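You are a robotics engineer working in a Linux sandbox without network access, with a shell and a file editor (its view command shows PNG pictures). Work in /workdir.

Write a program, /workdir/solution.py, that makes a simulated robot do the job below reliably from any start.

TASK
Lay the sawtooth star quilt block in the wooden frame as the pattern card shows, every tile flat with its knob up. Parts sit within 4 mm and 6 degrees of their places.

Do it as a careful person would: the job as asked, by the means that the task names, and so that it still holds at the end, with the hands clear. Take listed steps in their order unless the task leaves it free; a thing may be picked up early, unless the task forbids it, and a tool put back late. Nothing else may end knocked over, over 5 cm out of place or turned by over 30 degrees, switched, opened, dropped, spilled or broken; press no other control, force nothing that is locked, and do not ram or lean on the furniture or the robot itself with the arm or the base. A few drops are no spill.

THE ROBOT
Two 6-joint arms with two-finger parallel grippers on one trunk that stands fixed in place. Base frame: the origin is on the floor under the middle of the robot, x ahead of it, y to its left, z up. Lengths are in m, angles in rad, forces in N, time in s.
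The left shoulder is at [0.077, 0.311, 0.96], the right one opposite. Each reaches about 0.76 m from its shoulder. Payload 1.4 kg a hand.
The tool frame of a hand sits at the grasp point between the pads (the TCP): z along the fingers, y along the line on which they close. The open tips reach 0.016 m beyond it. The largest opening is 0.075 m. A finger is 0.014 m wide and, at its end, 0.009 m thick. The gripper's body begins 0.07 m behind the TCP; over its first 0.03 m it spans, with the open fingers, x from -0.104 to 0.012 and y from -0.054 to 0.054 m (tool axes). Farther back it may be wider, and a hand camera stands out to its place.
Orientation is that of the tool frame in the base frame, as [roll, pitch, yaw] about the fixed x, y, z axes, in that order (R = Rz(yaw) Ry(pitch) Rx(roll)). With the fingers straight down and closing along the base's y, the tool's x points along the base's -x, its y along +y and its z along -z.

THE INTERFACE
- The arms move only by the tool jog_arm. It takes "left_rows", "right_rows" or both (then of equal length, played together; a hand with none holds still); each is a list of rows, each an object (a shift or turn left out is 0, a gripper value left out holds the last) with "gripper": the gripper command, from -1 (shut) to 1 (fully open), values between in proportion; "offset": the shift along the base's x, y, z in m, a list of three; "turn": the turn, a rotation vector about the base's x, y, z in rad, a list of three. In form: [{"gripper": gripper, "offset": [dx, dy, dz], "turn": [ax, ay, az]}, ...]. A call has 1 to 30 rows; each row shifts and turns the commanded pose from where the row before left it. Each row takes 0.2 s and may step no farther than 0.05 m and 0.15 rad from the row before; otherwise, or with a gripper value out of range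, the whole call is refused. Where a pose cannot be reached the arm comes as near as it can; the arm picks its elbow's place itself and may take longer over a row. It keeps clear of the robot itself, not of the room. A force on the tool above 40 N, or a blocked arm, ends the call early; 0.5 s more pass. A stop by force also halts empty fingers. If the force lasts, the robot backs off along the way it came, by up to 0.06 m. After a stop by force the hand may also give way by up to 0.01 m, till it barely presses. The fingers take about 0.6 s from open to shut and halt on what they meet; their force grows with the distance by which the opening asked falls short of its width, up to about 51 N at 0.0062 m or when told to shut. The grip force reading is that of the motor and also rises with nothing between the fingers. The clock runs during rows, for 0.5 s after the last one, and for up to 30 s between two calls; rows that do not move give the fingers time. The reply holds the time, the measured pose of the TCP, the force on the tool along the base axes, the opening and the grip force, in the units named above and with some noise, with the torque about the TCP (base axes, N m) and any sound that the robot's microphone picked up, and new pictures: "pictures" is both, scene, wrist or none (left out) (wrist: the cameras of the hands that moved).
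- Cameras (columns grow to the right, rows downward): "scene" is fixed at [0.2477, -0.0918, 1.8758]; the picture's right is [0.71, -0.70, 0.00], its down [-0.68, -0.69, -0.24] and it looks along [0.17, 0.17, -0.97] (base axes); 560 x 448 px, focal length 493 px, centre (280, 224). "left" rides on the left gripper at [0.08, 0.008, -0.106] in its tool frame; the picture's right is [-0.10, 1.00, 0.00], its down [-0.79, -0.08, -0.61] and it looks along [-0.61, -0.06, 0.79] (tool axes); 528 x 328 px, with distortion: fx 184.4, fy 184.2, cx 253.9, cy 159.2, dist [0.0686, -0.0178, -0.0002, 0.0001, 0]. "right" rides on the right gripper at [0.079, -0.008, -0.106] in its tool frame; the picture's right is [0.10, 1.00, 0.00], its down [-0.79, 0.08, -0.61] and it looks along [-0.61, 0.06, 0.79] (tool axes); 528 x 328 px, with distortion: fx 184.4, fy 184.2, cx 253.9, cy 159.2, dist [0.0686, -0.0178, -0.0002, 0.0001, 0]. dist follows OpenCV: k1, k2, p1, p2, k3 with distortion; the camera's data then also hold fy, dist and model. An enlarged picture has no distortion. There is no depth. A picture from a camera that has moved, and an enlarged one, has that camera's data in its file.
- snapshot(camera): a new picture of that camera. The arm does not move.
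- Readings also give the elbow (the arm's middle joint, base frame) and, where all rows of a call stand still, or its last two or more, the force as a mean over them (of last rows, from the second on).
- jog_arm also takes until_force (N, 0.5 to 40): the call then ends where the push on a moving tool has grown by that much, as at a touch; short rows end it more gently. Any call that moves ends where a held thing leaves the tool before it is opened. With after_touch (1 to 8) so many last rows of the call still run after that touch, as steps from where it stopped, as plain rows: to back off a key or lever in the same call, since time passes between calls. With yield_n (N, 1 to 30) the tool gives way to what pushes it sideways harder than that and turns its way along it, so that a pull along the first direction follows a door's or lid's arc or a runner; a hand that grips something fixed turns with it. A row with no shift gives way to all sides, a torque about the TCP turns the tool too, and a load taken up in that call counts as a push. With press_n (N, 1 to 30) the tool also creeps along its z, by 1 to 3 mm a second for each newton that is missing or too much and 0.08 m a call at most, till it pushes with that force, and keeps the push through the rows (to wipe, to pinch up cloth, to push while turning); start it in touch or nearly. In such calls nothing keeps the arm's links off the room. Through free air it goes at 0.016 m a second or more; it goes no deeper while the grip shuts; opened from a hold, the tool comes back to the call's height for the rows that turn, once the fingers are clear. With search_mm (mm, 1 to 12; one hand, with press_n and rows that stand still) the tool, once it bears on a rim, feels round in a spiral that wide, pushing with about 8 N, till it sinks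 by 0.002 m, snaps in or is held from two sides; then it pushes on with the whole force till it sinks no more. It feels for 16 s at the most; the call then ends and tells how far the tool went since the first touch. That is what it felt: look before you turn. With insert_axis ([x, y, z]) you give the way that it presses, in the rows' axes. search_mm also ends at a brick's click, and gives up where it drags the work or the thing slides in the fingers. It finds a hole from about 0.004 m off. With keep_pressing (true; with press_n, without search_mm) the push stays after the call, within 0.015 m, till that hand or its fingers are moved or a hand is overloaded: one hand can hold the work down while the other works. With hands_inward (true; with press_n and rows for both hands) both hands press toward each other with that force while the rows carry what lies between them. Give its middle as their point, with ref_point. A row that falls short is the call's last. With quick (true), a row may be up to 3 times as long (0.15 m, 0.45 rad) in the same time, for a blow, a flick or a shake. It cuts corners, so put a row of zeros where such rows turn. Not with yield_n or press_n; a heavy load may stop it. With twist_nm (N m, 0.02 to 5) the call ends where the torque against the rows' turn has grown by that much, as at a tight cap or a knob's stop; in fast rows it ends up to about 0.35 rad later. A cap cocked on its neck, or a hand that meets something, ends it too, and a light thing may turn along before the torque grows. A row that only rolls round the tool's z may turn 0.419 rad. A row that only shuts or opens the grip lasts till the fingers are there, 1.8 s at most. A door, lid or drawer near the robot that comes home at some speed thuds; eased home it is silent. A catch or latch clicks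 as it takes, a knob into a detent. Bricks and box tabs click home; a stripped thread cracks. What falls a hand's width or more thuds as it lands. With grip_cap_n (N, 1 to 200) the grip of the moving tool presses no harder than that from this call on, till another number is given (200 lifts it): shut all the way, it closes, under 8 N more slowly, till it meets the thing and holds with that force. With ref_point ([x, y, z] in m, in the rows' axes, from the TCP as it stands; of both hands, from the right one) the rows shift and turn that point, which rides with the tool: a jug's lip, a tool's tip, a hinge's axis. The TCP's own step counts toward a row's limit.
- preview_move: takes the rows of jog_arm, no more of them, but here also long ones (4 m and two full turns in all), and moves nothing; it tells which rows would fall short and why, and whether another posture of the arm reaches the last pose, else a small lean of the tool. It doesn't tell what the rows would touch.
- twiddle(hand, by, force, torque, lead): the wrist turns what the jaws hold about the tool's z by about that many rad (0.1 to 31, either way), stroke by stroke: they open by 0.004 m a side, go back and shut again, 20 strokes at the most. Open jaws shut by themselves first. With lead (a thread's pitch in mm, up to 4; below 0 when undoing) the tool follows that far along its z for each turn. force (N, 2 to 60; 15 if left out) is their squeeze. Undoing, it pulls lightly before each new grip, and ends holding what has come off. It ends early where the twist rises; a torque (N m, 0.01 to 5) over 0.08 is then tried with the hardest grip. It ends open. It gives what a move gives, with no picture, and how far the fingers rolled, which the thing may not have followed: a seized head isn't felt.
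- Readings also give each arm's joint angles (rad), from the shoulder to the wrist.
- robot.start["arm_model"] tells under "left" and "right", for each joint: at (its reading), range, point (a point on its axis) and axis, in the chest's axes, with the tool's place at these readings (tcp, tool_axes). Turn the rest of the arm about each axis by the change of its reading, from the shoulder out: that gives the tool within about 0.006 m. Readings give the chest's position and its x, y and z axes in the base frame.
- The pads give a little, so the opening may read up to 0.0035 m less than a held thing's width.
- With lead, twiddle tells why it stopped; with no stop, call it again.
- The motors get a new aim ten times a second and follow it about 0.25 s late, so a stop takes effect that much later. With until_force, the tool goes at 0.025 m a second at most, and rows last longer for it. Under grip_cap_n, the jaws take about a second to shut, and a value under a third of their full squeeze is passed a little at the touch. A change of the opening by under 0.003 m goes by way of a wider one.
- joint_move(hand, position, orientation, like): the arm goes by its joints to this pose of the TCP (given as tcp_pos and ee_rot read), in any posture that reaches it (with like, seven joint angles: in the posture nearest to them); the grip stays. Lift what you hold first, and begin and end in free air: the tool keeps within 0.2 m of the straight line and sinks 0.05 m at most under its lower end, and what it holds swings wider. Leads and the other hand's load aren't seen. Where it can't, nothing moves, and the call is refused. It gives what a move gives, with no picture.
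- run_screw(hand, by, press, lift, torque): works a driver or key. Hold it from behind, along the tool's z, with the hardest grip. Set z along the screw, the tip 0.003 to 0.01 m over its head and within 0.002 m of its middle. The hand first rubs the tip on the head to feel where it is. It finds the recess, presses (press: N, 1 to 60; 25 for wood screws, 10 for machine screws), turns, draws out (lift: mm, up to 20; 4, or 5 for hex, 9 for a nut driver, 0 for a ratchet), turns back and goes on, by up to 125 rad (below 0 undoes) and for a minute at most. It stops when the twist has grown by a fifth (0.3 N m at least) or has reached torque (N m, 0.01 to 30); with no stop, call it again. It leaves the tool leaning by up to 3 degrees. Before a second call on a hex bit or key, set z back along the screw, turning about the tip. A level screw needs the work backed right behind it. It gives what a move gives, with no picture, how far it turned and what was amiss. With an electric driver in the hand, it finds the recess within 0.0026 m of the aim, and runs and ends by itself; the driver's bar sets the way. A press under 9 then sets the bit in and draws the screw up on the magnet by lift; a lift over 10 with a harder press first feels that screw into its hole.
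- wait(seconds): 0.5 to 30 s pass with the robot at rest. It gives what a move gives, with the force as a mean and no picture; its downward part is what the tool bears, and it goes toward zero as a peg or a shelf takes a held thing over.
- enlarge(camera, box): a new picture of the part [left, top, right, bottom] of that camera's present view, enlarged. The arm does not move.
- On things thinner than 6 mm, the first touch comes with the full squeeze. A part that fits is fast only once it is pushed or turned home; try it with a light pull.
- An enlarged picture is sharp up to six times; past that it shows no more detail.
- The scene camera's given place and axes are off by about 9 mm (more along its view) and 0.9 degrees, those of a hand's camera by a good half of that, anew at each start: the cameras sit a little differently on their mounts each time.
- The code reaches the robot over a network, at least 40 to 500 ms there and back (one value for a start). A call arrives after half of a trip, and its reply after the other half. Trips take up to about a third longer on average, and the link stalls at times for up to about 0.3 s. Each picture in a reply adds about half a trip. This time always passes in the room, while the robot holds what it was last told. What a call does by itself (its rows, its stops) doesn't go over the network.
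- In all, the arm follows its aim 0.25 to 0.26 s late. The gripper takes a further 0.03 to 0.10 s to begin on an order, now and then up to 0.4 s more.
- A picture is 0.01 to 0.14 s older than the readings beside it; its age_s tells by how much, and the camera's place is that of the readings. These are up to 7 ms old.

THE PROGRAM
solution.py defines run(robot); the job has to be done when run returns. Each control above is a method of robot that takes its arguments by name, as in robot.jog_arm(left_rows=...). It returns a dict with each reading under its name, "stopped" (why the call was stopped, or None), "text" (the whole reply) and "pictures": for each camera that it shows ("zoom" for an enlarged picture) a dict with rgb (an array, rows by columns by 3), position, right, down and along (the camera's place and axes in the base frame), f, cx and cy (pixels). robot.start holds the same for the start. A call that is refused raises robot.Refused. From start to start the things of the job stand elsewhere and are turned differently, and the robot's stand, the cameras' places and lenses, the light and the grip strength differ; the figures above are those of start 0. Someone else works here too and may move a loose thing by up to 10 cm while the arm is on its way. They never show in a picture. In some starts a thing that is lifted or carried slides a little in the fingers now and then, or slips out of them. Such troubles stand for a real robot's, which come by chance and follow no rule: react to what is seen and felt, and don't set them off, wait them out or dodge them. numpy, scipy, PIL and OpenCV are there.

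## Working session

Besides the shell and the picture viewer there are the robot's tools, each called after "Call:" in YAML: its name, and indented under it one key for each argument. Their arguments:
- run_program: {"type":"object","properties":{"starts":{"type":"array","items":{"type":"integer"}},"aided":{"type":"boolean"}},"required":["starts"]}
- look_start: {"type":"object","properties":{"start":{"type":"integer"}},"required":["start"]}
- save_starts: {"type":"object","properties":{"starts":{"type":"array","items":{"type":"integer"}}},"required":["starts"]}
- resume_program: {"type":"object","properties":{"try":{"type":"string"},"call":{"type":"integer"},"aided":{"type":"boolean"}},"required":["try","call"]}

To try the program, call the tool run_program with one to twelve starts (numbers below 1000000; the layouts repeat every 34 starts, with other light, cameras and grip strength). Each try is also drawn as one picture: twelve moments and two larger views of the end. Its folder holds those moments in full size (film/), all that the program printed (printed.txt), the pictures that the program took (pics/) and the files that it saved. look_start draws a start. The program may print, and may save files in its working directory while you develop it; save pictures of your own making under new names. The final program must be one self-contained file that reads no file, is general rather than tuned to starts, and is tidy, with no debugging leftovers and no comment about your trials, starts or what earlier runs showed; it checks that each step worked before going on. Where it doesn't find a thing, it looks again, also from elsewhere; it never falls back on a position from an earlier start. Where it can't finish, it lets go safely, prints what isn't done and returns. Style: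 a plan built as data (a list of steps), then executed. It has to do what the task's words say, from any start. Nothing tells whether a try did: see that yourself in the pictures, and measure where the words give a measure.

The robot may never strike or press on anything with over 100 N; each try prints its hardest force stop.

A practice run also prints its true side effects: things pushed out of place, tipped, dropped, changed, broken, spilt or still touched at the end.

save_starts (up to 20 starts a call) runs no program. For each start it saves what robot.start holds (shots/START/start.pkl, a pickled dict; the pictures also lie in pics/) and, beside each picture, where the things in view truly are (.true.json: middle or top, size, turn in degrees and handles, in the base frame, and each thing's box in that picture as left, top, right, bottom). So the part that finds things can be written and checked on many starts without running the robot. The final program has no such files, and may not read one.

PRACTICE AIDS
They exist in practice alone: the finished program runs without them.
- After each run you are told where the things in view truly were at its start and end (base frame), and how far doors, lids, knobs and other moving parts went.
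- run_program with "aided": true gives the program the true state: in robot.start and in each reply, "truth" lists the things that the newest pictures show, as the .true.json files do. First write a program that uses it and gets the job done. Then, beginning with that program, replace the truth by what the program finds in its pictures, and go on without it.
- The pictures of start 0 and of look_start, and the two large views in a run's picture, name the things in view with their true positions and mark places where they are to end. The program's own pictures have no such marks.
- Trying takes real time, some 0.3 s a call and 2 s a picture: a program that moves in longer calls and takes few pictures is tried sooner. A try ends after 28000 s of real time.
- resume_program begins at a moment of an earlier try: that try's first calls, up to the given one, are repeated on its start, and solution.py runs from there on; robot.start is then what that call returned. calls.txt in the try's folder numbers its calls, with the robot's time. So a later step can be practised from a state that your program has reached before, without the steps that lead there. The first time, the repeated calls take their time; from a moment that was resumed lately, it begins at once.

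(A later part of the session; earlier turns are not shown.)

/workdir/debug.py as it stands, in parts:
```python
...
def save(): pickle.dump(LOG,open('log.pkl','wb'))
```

View /workdir/runs/034_start209/film.png

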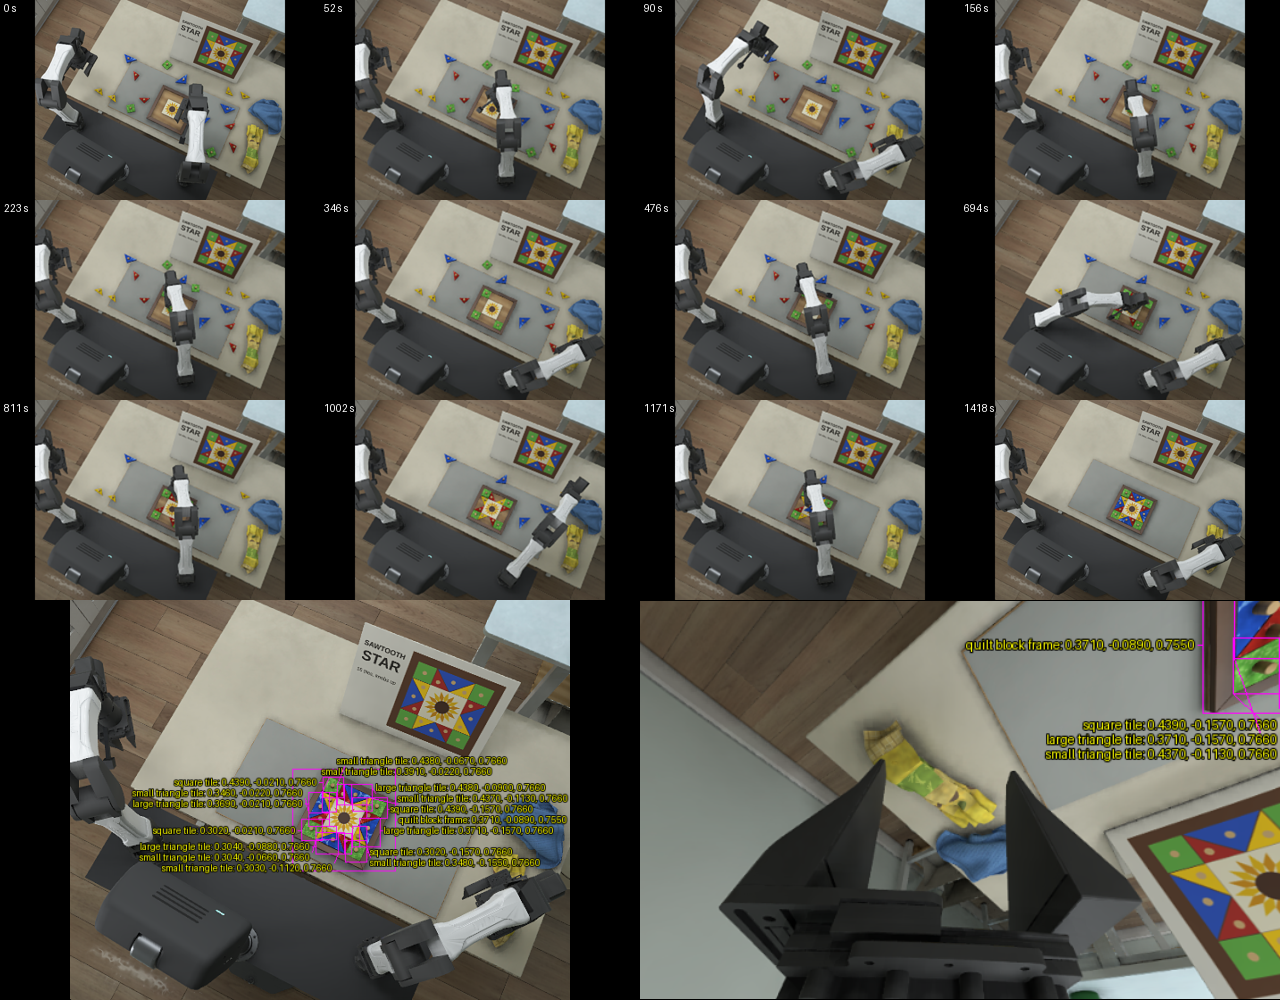

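```bash
cd /workdir && ls runs/034_start209/pics | tail -5; ls runs/034_start209/pics | wc -l; python3 -c "
from PIL import Image
import glob
for s in range(200,210):
    f=sorted(glob.glob(f'runs/034_start{s}/film/*.png'))[-1]
    print(f, Image.open(f).size)
"; du -sh runs | tail -1; df -h /workdir | tail -1
```

```text
948_zoom.png
951_zoom.json
951_zoom.png
954_zoom.json
954_zoom.png
574
runs/034_start200/film/11_1163s.png (640, 400)
runs/034_start201/film/11_1488s.png (640, 400)
runs/034_start202/film/11_1204s.png (640, 400)
runs/034_start203/film/11_1370s.png (640, 400)
runs/034_start204/film/11_1259s.png (640, 400)
runs/034_start205/film/11_1468s.png (640, 400)
runs/034_start206/film/11_1068s.png (640, 400)
runs/034_start207/film/11_1057s.png (640, 400)
runs/034_start208/film/11_1273s.png (640, 400)
runs/034_start209/film/11_1418s.png (640, 400)
6.8G	runs
/dev/vda        252G  8.4G   73G  11% /
```

```bash
cd /workdir && grep -n "snapshot\|enlarge" runs/034_start209/calls.txt | tail -8 | cut -c1-200; ls runs/034_start209/pics/*scene.png | tail -3; cat > ends.py <<'E'
import sys, glob, json
import numpy as np, cv2
from PIL import Image
run = sys.argv[1]
tiles = []
for d in sorted(glob.glob(f'runs/{run}_start*'), key=lambda s: int(s.split('start')[1])):
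    f = sorted(glob.glob(d + '/film/*.png'))[-1]
    im = np.array(Image.open(f).convert('RGB'))
    tiles.append((d.split('start')[1], im))
rows = []
out = []
for n, im in tiles:
    c = im[20:320, 200:560]
    c = cv2.resize(c, None, fx=1.2, fy=1.2, interpolation=cv2.INTER_CUBIC)
    cv2.putText(c, n, (5, 20), 0, 0.7, (255, 255, 255), 2)
    out.append(c)
while len(out) % 4: out.append(np.zeros_like(out[0]))
Image.fromarray(np.vstack([np.hstack(out[i:i+4]) for i in range(0, len(out), 4)])).save('v/a.png')
E
python3 ends.py 034
```

```text
871:871 1377.8 s enlarge
874:874 1383.6 s enlarge
877:877 1387.7 s enlarge
880:880 1392.0 s enlarge
883:883 1396.3 s enlarge
886:886 1401.0 s enlarge
889:889 1404.9 s enlarge
892:892 1409.0 s enlarge
runs/034_start209/pics/000_scene.png
```

View /workdir/v/a.png

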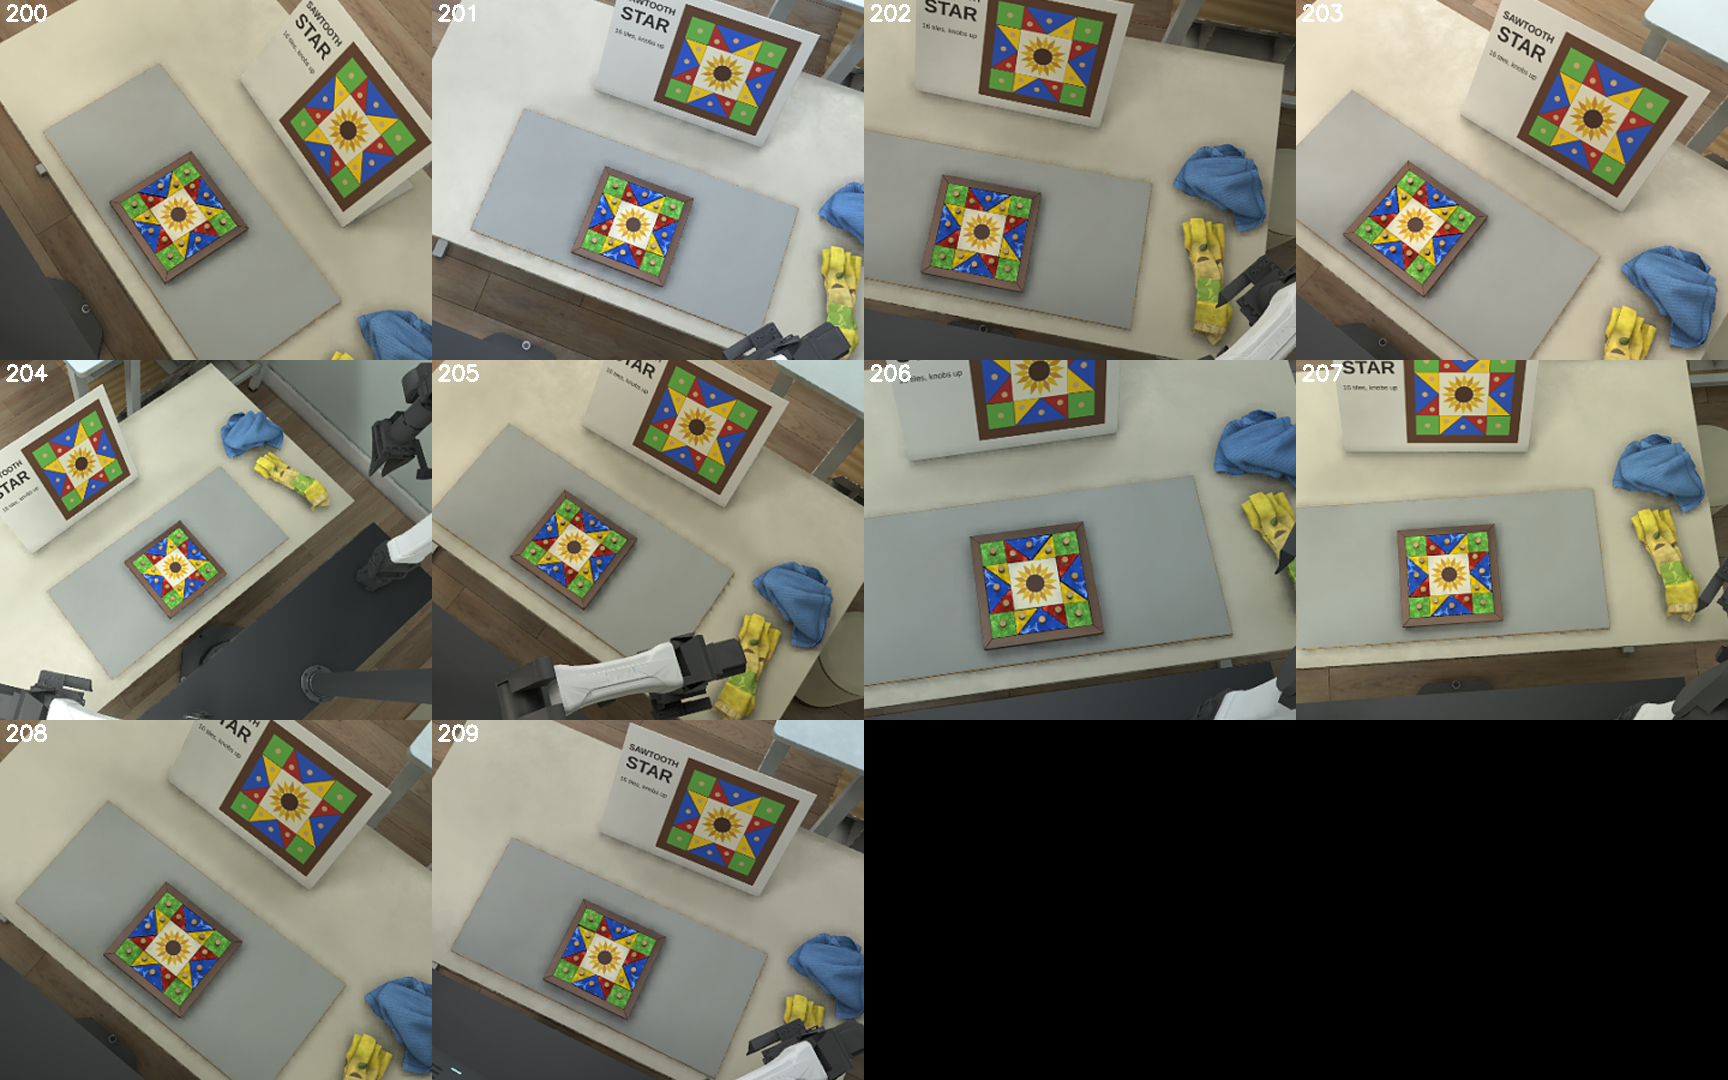

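```bash
cd /workdir && head -5 runs/034_start205/calls.txt; grep -v "^[0-9]* [0-9.]* s [a-z_]*$" runs/034_start205/calls.txt | head; echo; grep -v "^[0-9]* [0-9.]* s [a-z_]*$" runs/034_start206/calls.txt | head; cat runs/034_start205/printed.txt runs/034_start206/printed.txt
```

```text
1 0.9 s joint_move
2 5.4 s jog_arm
3 6.5 s joint_move
4 7.6 s joint_move
5 10.5 s jog_arm

The block is laid.
Trying again: the fingers missed a red tile.
The block is laid.
```

```bash
cd /workdir && cat src/d_arm.py
```

```text
# ---------------------------------------------------------------- the arms

# Joints, from the trunk out: swing, shoulder, elbow, wrist pitch, wrist yaw, wrist roll.
ROOTS = {"left": np.array([0.06, 0.3, 0.96]), "right": np.array([0.06, -0.3, 0.96])}
OUTWARD = {"left": 1, "right": -1}
SHOULDER_OUT, UPPER_ARM, FOREARM, WRIST, STRAIGHT = 0.02, 0.264, 0.2522, 0.074, 0.2402
WRIST_TO_TCP = np.array([0.044, 0.0, 0.1663])
LEAST_BEND = 0.1
LOWER = np.array([-2.3, -1.3, STRAIGHT + LEAST_BEND, -1.46, -1.4, -1.96])
UPPER = np.array([2.3, 1.98, 2.85, 1.46, 1.4, 1.96])
SWING, SHOULDER, ELBOW, PITCH = range(4)
WELL_BENT, STRETCHED = 1.3, 1.0    # the straighter the elbow, the less finely it can be set

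# A joint at rest sticks until its aim is farther off than its friction band. A brief pulse
# of the aim past a threshold moves it by a share of the excess; the first two need two rows.
BAND = np.array([0.007, 0.029, 0.017, 0.021, 0.017, 0.016])
BAND_MIDDLE = np.array([0, -0.003, -0.004, 0, 0, 0])
PULSE_THRESHOLD = np.array([0.009, 0.038, 0.028, 0.029, 0.026, 0.024])
PULSE_SHARE = np.array([0.8, 1.1, 0.5, 0.4, 0.35, 0.5])
PULSE_SCATTER = np.array([0.0015, 0.0025, 0.003, 0.0012, 0.0015, 0.0015])
PULSE_LONG = np.array([1, 1, 0, 0, 0, 0])
PULSE_LIMIT = 0.026
PLAY = np.array([0.003, 0, 0, 0, 0, 0])     # how far each link lags behind its motor, either way

# The hand, in the tool frame. A finger: (z, x of its far edge, thickness), from the tip back.
FINGER = [(0.016, -0.0061, 0.0027), (-0.01, -0.0254, 0.0074), (-0.07, -0.07, 0.031)]
FINGER_NEAR = 0.0061
PALM = prism(np.array([[-0.104, -0.054], [0.012, -0.054], [0.012, 0.054], [-0.104, 0.054]]), -0.1, -0.07)
CAMERA = np.array([[x, y, z] for x, z in ((0.095, -0.094), (0.108, -0.111)) for y in (-0.03, 0, 0.03)])
LENS = np.array([0.08, 0, -0.106])
WIDEST = 0.075
STAND_FRONT, STAND_TOP = 0.162, 0.862       # of the robot's own stand


def hand_pose(place, heading, lean):
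    """The fingers point down and, by lean, toward heading; the camera is behind them."""
    return flat_pose(place, heading) @ make_pose((0, np.pi - lean, 0))


def forward(side, joints):
    swing, upper, elbow, pitch, yaw, roll = joints
    angles = np.array([upper, upper + elbow - STRAIGHT, upper + elbow + pitch])
    links = np.array([UPPER_ARM, FOREARM, WRIST])
    wrist = (SHOULDER_OUT + links @ np.sin(angles), 0, links @ np.cos(angles))
    return (flat_pose(ROOTS[side], swing) @ make_pose((0, angles[2], 0), wrist) @ make_pose((-yaw, 0, 0))
            @ make_pose((0, 0, roll)) @ make_pose(shift=WRIST_TO_TCP))


def inverse(side, hands):
    """The joints for one or many poses; out of reach, the elbow is bent the wrong way."""
    axes = hands[..., :3, :3]
    x, y, z = np.moveaxis(hands[..., :3, 3] - axes @ WRIST_TO_TCP - ROOTS[side], -1, 0)
    swing = np.arctan2(y, x)
    cos, sin = np.cos(swing)[..., None], np.sin(swing)[..., None]
    ahead, left = cos * axes[..., 0, :] + sin * axes[..., 1, :], cos * axes[..., 1, :] - sin * axes[..., 0, :]
    down = np.arctan2(ahead[..., 2], axes[..., 2, 2]) % (2 * np.pi)
    out, z = np.hypot(x, y) - SHOULDER_OUT - WRIST * np.sin(down), z - WRIST * np.cos(down)
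    stretch = (out ** 2 + z ** 2 - UPPER_ARM ** 2 - FOREARM ** 2) / (2 * UPPER_ARM * FOREARM)
    bend = np.arccos(np.clip(stretch, -1, 1)) - np.maximum(stretch - 1, 0)
    upper = np.arctan2(out, z) - np.arctan2(FOREARM * np.sin(bend), UPPER_ARM + FOREARM * np.cos(bend))
    return np.stack([swing, upper, bend + STRAIGHT, down - upper - bend - STRAIGHT,
                     np.arcsin(np.clip(left[..., 2], -1, 1)), np.arctan2(left[..., 0], left[..., 1])], -1)


def reach_to(place):
    """The level distance of a place from the nearer arm's root."""
    return min(norm((place - root)[:2]) for root in ROOTS.values())


def within_limits(joints, leeway):
    return np.clip(joints, LOWER - leeway, UPPER + leeway)


def gravity_levers(joints):
    """Roughly how the arm's weight bears on each joint."""
    upper, elbow, pitch = np.moveaxis(joints[..., 1:4], -1, 0)
    hand = 0.15 * np.sin(upper + elbow + pitch)
    fore = hand + 0.38 * np.sin(upper + elbow - STRAIGHT)
    return np.stack([0 * hand, fore + 0.53 * np.sin(upper), fore, hand, 0 * hand, 0 * hand], -1)


def finger_bodies(width):
    """Convex pieces of both fingers, in the tool frame."""
    slices = [[(x, width / 2 + y, z) for x in (far, FINGER_NEAR) for y in (0, thick)] for z, far, thick in FINGER]
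    return [np.array(slices[i] + slices[i + 1]) * [1, sign, 1] for i in (0, 1) for sign in (1, -1)]


def off_stand(hands):
    """How far hands stay out of the space that the stand takes."""
    axes, places = np.swapaxes(hands[..., :3, :3], -1, -2), hands[..., None, :3, 3]
    camera, palm = CAMERA @ axes + places, PALM @ axes + places
    return np.minimum(np.maximum(camera[..., 0] - STAND_FRONT, camera[..., 2] - STAND_TOP).min(-1),
                      palm[..., 0].min(-1) - STAND_FRONT - 0.013)


def behind_stand(hands):
    """How far the stand's edge cuts into the camera's view of a tile at the fingertips."""
    lens, tile = hands[..., :3, :3] @ LENS + hands[..., :3, 3], hands[..., :3, 3] - (0.022, 0, 0.015)
    share = np.clip((lens[..., 2] - STAND_TOP) / np.maximum(lens[..., 2] - tile[..., 2], 0.01), 0, 1)
    return np.maximum(STAND_FRONT - lens[..., 0] - share * (tile[..., 0] - lens[..., 0]), 0)


def finger_edges(width):
    """The outline of the open fingers as their own camera sees it."""
    (tip, far, thick), (back, back_far, back_thick) = FINGER[:2]
    corners = np.array([(back_far, 0, back), (far, 0, tip), (FINGER_NEAR, 0, tip), (FINGER_NEAR, thick, tip),
                        (FINGER_NEAR, back_thick, back)]) + [0, width / 2, 0]
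    inward = np.array([(0, 1, 0), (0, 1, 0), (0, 0, -1), (0, -1, 0)])
    return np.vstack([edge(corners[i] * mirror, corners[i + 1] * mirror, inward[i] * mirror, number, COLOUR_ENDS)
                      for mirror in ([1, 1, 1], [1, -1, 1]) for i, number in enumerate((20, 10, 4, 20))])


class Calibration:
    """A Kalman filter over the small errors of both arms and over the frame's pose."""

    ARM_SPREAD = np.r_[0.004, 0.004, 0.004, 0.045, 0.025, 0.04, 0, 0.005, 0.017, 0.045, 0, 0,
                       np.repeat([0.004, 0.0005, 0.009, 0.003], 3)]
    PARTS = {"left": slice(0, 24), "right": slice(24, 48)}
    NOISE = np.repeat([0.003, 0.001], 3)

    def __init__(self):
        self.state = np.r_[np.zeros(48), 0.45, 0.0, 0.75, 0.0]
        self.covariance = np.diag(np.r_[self.ARM_SPREAD, self.ARM_SPREAD, 0.3, 0.3, 0.02, 1.0] ** 2)

    def errors(self, side, state=None):
        """An arm's joint offsets, its sag, and the misplacement of its tool and of its root.

        The fingertips' place is read truer than their direction, so the root's place makes up for the wrist's pitch."""
        own = (self.state if state is None else state)[self.PARTS[side]]
        shift = own[21:] + (0.29 * own[PITCH], 0, 0)
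        root = make_pose(own[18:21], ROOTS[side] + shift) @ make_pose(shift=-ROOTS[side])
        return own[:6], own[6:12], make_pose(own[12:15], own[15:18]), root

    def hand(self, side, joints, state=None):
        """Where the hand truly is when the joints read so."""
        offsets, sag, tool, root = self.errors(side, state)
        return root @ forward(side, joints + offsets + sag * gravity_levers(joints)) @ tool

    def joints(self, side, hands):
        offsets, sag, tool, root = self.errors(side)
        joints = inverse(side, inv(root) @ hands @ inv(tool)) - offsets
        return joints - sag * gravity_levers(joints)

    def idle_bend(self, side, joints):
        """The bend that the elbow keeps for making up for the wrist's pitch; with less, the hand strays far."""
        pitch = self.errors(side)[0][PITCH]
        lever = np.sin(joints[..., PITCH] + joints[..., ELBOW] / 2 + 0.15)
        return np.maximum(np.sqrt(np.maximum(3.6 * pitch * lever, 0)), -3.3 * pitch)

    def frame(self, state=None):
        *place, yaw = (self.state if state is None else state)[48:]
        return flat_pose(place, yaw)

    def learn(self, side, joints, view, fit):
        """Take in one sight of the frame."""
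        seen = inv(view.hand) @ fit.pose

        def miss(state):
            return difference(self.hand(side, joints, state) @ seen, self.frame(state))

        error = miss(self.state)
        slopes = np.array([miss(self.state + step) - error for step in np.eye(52) * 1e-6]).T / 1e-6
        noise = np.diag(self.NOISE ** 2) + 4 * inv(fit.information)
        wander = [0.001, 0.001, 0, 0.006]
        spread = slopes @ self.covariance @ slopes.T + noise
        if error @ np.linalg.solve(spread, error) > 30:
            wander = [0.1, 0.1, 0, 0.5]
        self.covariance[48:, 48:] += np.diag(np.square(wander))
        gain = self.covariance @ slopes.T @ inv(slopes @ self.covariance @ slopes.T + noise)
        self.state = self.state - gain @ error
        self.covariance = self.covariance - gain @ slopes @ self.covariance


class Link:
    """The robot, with its newest readings."""

    def __init__(self, robot):
        self.robot, self.readings = robot, robot.start

    def call(self, control, **arguments):
        try:
            reply = getattr(self.robot, control)(**arguments)
        except self.robot.Refused as refusal:
            raise Trouble(f"{control} was refused: {refusal}") from None
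        if "left_tcp_pos" in reply:
            self.readings = reply
        return reply


def camera_pose(picture):
    axes = np.array([picture["right"], picture["down"], picture["along"]]).T
    return make_pose(Rotation.from_matrix(axes).as_rotvec(), picture["position"])


class Arm:
    """One arm: moves that allow for its joints' friction, its gripper and its camera."""

    def __init__(self, link, side, calibration):
        self.link, self.side, self.calibration = link, side, calibration
        picture = link.readings["pictures"][side]
        self.mount = inv(self.read_pose()) @ camera_pose(picture)
        self.lens, self.picture_size = picture, picture["rgb"].shape[1::-1]
        self.motors = self.joints = inverse(side, self.read_pose())
        self.aim, self.aim_sure = self.motors, False        # the commanded joints
        self.thresholds = np.array([PULSE_THRESHOLD] * 2)
        self.tile = self.grip = None    # the held tile and its pose in the tool frame

    def read_pose(self):
        turn = Rotation.from_euler("xyz", self.link.readings[f"{self.side}_ee_rot"])
        return make_pose(turn.as_rotvec(), self.link.readings[f"{self.side}_tcp_pos"])

    def call(self, control, **arguments):
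        """Use one of the robot's controls, and note where the motors and the links then stand."""
        reply = self.link.call(control, **arguments)
        self.motors = inverse(self.side, self.read_pose())
        self.joints = np.clip(self.joints, self.motors - PLAY, self.motors + PLAY)
        return reply

    @property
    def hand(self):
        return self.calibration.hand(self.side, self.joints)

    @property
    def width(self):
        return self.link.readings[f"{self.side}_gripper_width"]

    @property
    def gripping(self):
        """Whether the fingers stand as on a knob or on a tile's faces."""
        return 0.004 < self.width < 0.016

    @property
    def pinching(self):
        """Whether a tile is held by its faces."""
        return self.tile is not None and abs(self.grip[1, 2]) > 0.7

    def joints_for(self, hand):
        """The joints for a pose; toward one that is out of reach, the arm stretches as far as it may."""
        joints = self.calibration.joints(self.side, hand)
        straightest = STRAIGHT + np.hypot(LEAST_BEND, self.calibration.idle_bend(self.side, joints))
        lacking = np.maximum(straightest - joints[..., ELBOW], 0)
        return within_limits(joints + lacking[..., None] * [0, -0.49, 1, -0.51, 0, 0], 0.03)

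    def jacobian(self, point):
        """How a pose that rides with the tool moves with each joint."""
        joints, here = self.joints, self.hand @ point
        return np.array([difference(self.calibration.hand(self.side, joints + step) @ point, here)
                         for step in np.eye(6) * 1e-5]).T / 1e-5

    def take_command(self):
        """Give the arm an absolute aim where it stands; rows only count from the last aim, and so drift."""
        aim = within_limits(self.motors + BAND_MIDDLE, 0.09)
        pose = forward(self.side, aim)
        with suppress(Trouble):
            self.call("joint_move", hand=self.side, position=pose[:3, 3].tolist(),
                      orientation=Rotation.from_matrix(pose[:3, :3]).as_euler("xyz").tolist(),
                      like=list(self.link.readings[f"{self.side}_joint angles"]))
            self.aim, self.aim_sure = aim, True
        record("commands", side=self.side, aim=aim, moved=self.motors + BAND_MIDDLE - aim, ok=self.aim is aim)  #D

    def rows_to(self, aim):
        """The fewest rows that take the commanded joints evenly to aim."""
        for parts in count(1):
            poses = [forward(self.side, joints) for joints in np.linspace(self.aim, aim, parts + 1)]
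            steps = list(map(difference, poses[1:], poses))
            if all(norm(step[:3]) < 0.148 and norm(step[3:]) < 0.049 for step in steps):
                self.aim = aim
                return [{"turn": step[:3].tolist(), "offset": step[3:].tolist()} for step in steps]

    def send(self, aims, width=None):
        """Play joint aims, a row each. Tells why the arm stopped or fell short, if it did."""
        if not self.aim_sure:
            self.take_command()
        rows = [row for aim in aims for row in self.rows_to(within_limits(aim, 0.09))]
        if width is not None:
            rows[0]["gripper"] = 2 * width / WIDEST - 1
        for first in range(0, len(rows), 30):
            reply = self.call("jog_arm", **{f"{self.side}_rows": rows[first:first + 30]})
            mishap = reply["stopped"] or ("out of reach" if "out of reach" in reply["text"] else None)
            if mishap:
                dbg("STOP", self.side, mishap[:200], [l[:250] for l in reply["text"].splitlines() if "out of reach" in l], self.joints)  #D
                self.aim, self.aim_sure = self.motors, False
                return mishap
        return None

    def set_width(self, width):
        self.send([self.motors + BAND_MIDDLE] * 3, width)

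    def follow(self, path, width=None, pace=1.0):
        """Move through a finely spaced joint path, each aim led by the joint's friction."""
        poses = [forward(self.side, joints) for joints in path]
        steps = np.array(list(map(difference, poses[1:], poses)))
        lengths = np.maximum(norm(steps[:, :3], axis=1) / 0.11, norm(steps[:, 3:], axis=1) / 0.036) / pace
        lengths = np.r_[0, np.cumsum(lengths + 1e-9)]
        speeds = np.array([0.5] + [1] * int(np.ceil(max(lengths[-1] - 1.35, 0))) + [0.6, 0.25])
        marks = np.cumsum(speeds) / speeds.sum() * lengths[-1]
        rows = np.array([np.interp(marks, lengths, joint) for joint in path.T]).T
        leads = (BAND + PLAY) * np.clip(np.diff(rows, axis=0, prepend=path[:1]) / 0.0003, -1, 1)
        aims = rows + BAND_MIDDLE + leads
        stopped = self.send([*aims, aims[-1]], width)
        record("moves", side=self.side, start=path[0], goal=path[-1], lead=leads[-1], aim=aims[-1], q=self.joints, stopped=stopped, last=rows[-1] - rows[-2])  #D
        if stopped and norm(difference(self.read_pose(), poses[-1])[3:]) > 0.02:
            raise Trouble(f"the {self.side} arm was stopped: {stopped}")

    def straight(self, start, end):
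        """The joint path on which the hand goes straight between two poses."""
        step = difference(end, start)
        return self.joints_for(np.array([nudged(start, step * share) for share in np.linspace(0, 1, 9)]))

    def slide(self, hand, width=None):
        """A short, slow, straight move."""
        path = self.straight(self.hand, hand)
        self.follow(np.vstack([self.joints, path[1:]]), width, 0.5)

    def lowest(self, hand):
        bodies = [*finger_bodies(self.width)[:2], PALM, CAMERA]
        if self.tile:
            bodies.append(apply(self.grip, tile_body(self.tile.kind)))
        return apply(hand, np.vstack(bodies))[:, 2].min()

    def travel(self, hand, clearance, width=None):
        """Go up to where all of the hand is above clearance, across, and down to a pose."""
        def above(pose):
            return raised(pose, max(clearance - self.lowest(pose), 0))

        up, down = self.straight(self.hand, above(self.hand)), self.straight(above(hand), hand)
        across = np.linspace(up[-1], down[0], 40)
        for joints in across[1:-1]:
            for _ in range(3):
                passing = self.calibration.hand(self.side, joints)
                joints[SHOULDER] -= max(clearance - self.lowest(passing), 0) / 0.45
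                joints[[ELBOW, PITCH]] += np.array([-1, 1]) * max(0.008 - off_stand(passing), 0) / 0.2
        self.follow(np.vstack([self.joints, up[1:], across, down]), width)
        self.take_command()

    def pulse(self, step, free=True):
        """Turn the joints by a few milliradians each; in free air, learn their thresholds from it."""
        step = step / max(1, abs(step).max() / PULSE_LIMIT)
        step = step + (step != 0) * (np.sign(step) * PLAY + self.joints - self.motors)
        start, which = self.motors, ((step > 0).astype(int), np.arange(6))
        swing = np.sign(step) * self.thresholds[which] + step / PULSE_SHARE
        middle = start + BAND_MIDDLE
        self.send([middle, middle + swing * PULSE_LONG, middle + swing, middle])
        if free and start[ELBOW] > STRETCHED:
            short = (step - (self.motors - start)) * np.sign(step) / PULSE_SHARE
            self.thresholds[which] += np.clip(0.5 * short, -0.004, 0.004)
            self.thresholds = np.clip(self.thresholds, 0.4 * PULSE_THRESHOLD, PULSE_THRESHOLD + 0.025)
        record("pulses", side=self.side, start=start, step=step, swing=swing, got=self.motors - start, free=free)  #D

    def heave(self, height):
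        """Raise or lower the hand a little by the shoulder alone, whose arc is true whatever the friction."""
        self.pulse(np.eye(6)[SHOULDER] * height / self.jacobian(np.eye(4))[5, SHOULDER], free=False)

    def trim(self, point, goal, weights, pulses=4, free=True):
        """Pulse a pose that rides with the tool toward goal, till its weighted error is under 1.

        Each pulse uses the set of joints that promises the least error, their scatter included."""
        for _ in range(pulses):
            error = weights @ difference(goal, self.hand @ point)
            if norm(error) < 1:
                break
            slopes = weights @ self.jacobian(point)
            options = []
            for used in np.ndindex(*[2] * 6):
                part = slopes * used
                step = np.linalg.solve(part.T @ part + np.eye(6) / 0.04 ** 2, part.T @ error)
                cost = norm(error - part @ step) ** 2 + norm(part * PULSE_SCATTER) ** 2 + norm(step / 0.04) ** 2
                options.append((cost, step))
            step = min(options, key=lambda option: option[0])[1]
            if not step.any():
                break
            self.pulse(step, free)

    def look(self, toward=None, span=None):
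        """A picture: the whole, or a part span pixels wide about a place in the tool frame."""
        size = np.array(self.picture_size)
        box = [0, 0, *size.tolist()]
        if toward is not None:
            local = apply(inv(self.mount), toward)
            middle = local[:2] / max(local[2], 0.01) * self.lens["f"] + [self.lens["cx"], self.lens["cy"]]
            part = size * np.clip(span / size[0], 1 / 6, 1)
            corner = np.clip(middle - part / 2, 0, size - part)
            box = np.r_[corner, corner + part].astype(int).tolist()
        picture = self.call("enlarge", camera=self.side, box=box)["pictures"]["zoom"]
        hand = self.hand
        view = View(picture, hand @ self.mount, hand)
        view.hidden = view.covering([apply(hand, body) for body in [*finger_bodies(self.width), PALM]])
        record("views", side=self.side, q=self.joints, width=self.width, picture=picture, camera=view.camera, hand=hand, grip=self.grip, frame=self.calibration.frame(), time=self.link.readings["time_s"])  #D
        return view

    def look_at(self, place, size):
        """A picture of about this size around a place."""
        toward = apply(inv(self.hand), place)
        return self.look(toward, size * self.lens["f"] / apply(inv(self.mount), toward)[2])

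    def sight_held(self, view):
        """The fit of the held tile in the tool frame, taken to lie in the plane that it had."""
        fit = fit_flat(view, self.tile.colour, view.hand @ self.grip, 0.003)
        fit.pose = inv(view.hand) @ fit.pose
        dbg("held", fit.support, fit.samples, 1000 * difference(fit.pose, self.grip), self.width)  #D
        return fit

    def check_grip(self, view=None):
        """Make sure that the tile is still held and, with a picture, that it has not slid.

        The picture also refines what it tells whatever the tile's distance: its yaw and its place sideways."""
        if not self.gripping:
            raise Trouble(f"the {self.tile.colour} tile has left the fingers")
        fit = view and self.sight_held(view)
        if fit and fit.support > 0.3:
            slip = difference(fit.pose, self.grip)
            if norm(slip[:3]) > 0.06 or norm(slip[3:]) > 0.0011:
                self.grip = fit.pose
                raise Trouble(f"the {self.tile.colour} tile has slid in the fingers")
            self.grip = nudged(self.grip, slip * [0.5, 0.5, 0.5, 0, 0.5, 0])

    def find_fingers(self):
        """Correct the camera's place on the hand by where it sees the open fingers."""
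        view = self.look((0, 0, 0.005), 200)
        edges, slack = finger_edges(self.width), np.repeat([0.004, 0.02], 3)
        guesses = [make_pose(shift=view.camera[:3, 2] * depth) @ view.hand for depth in np.linspace(-0.024, 0.024, 5)]
        fits = [fit_from_afar(view, guess, lambda eye: edges, "white", 0.016, slack, 0 * view.hidden)
                for guess in guesses]
        fit = max(fits, key=lambda fit: fit.support * fit.samples)
        dbg("fingers", self.side, fit.support, 1000 * (inv(view.hand) @ fit.pose)[:3, 3])  #D
        if fit.support * fit.samples < 0.6 * len(edges):
            return False
        self.mount[:3, 3] -= (inv(view.hand) @ fit.pose)[:3, 3]
        return True
```

```bash
cd /workdir && cp quilt.py solution.py
```

```text
(no output)
```

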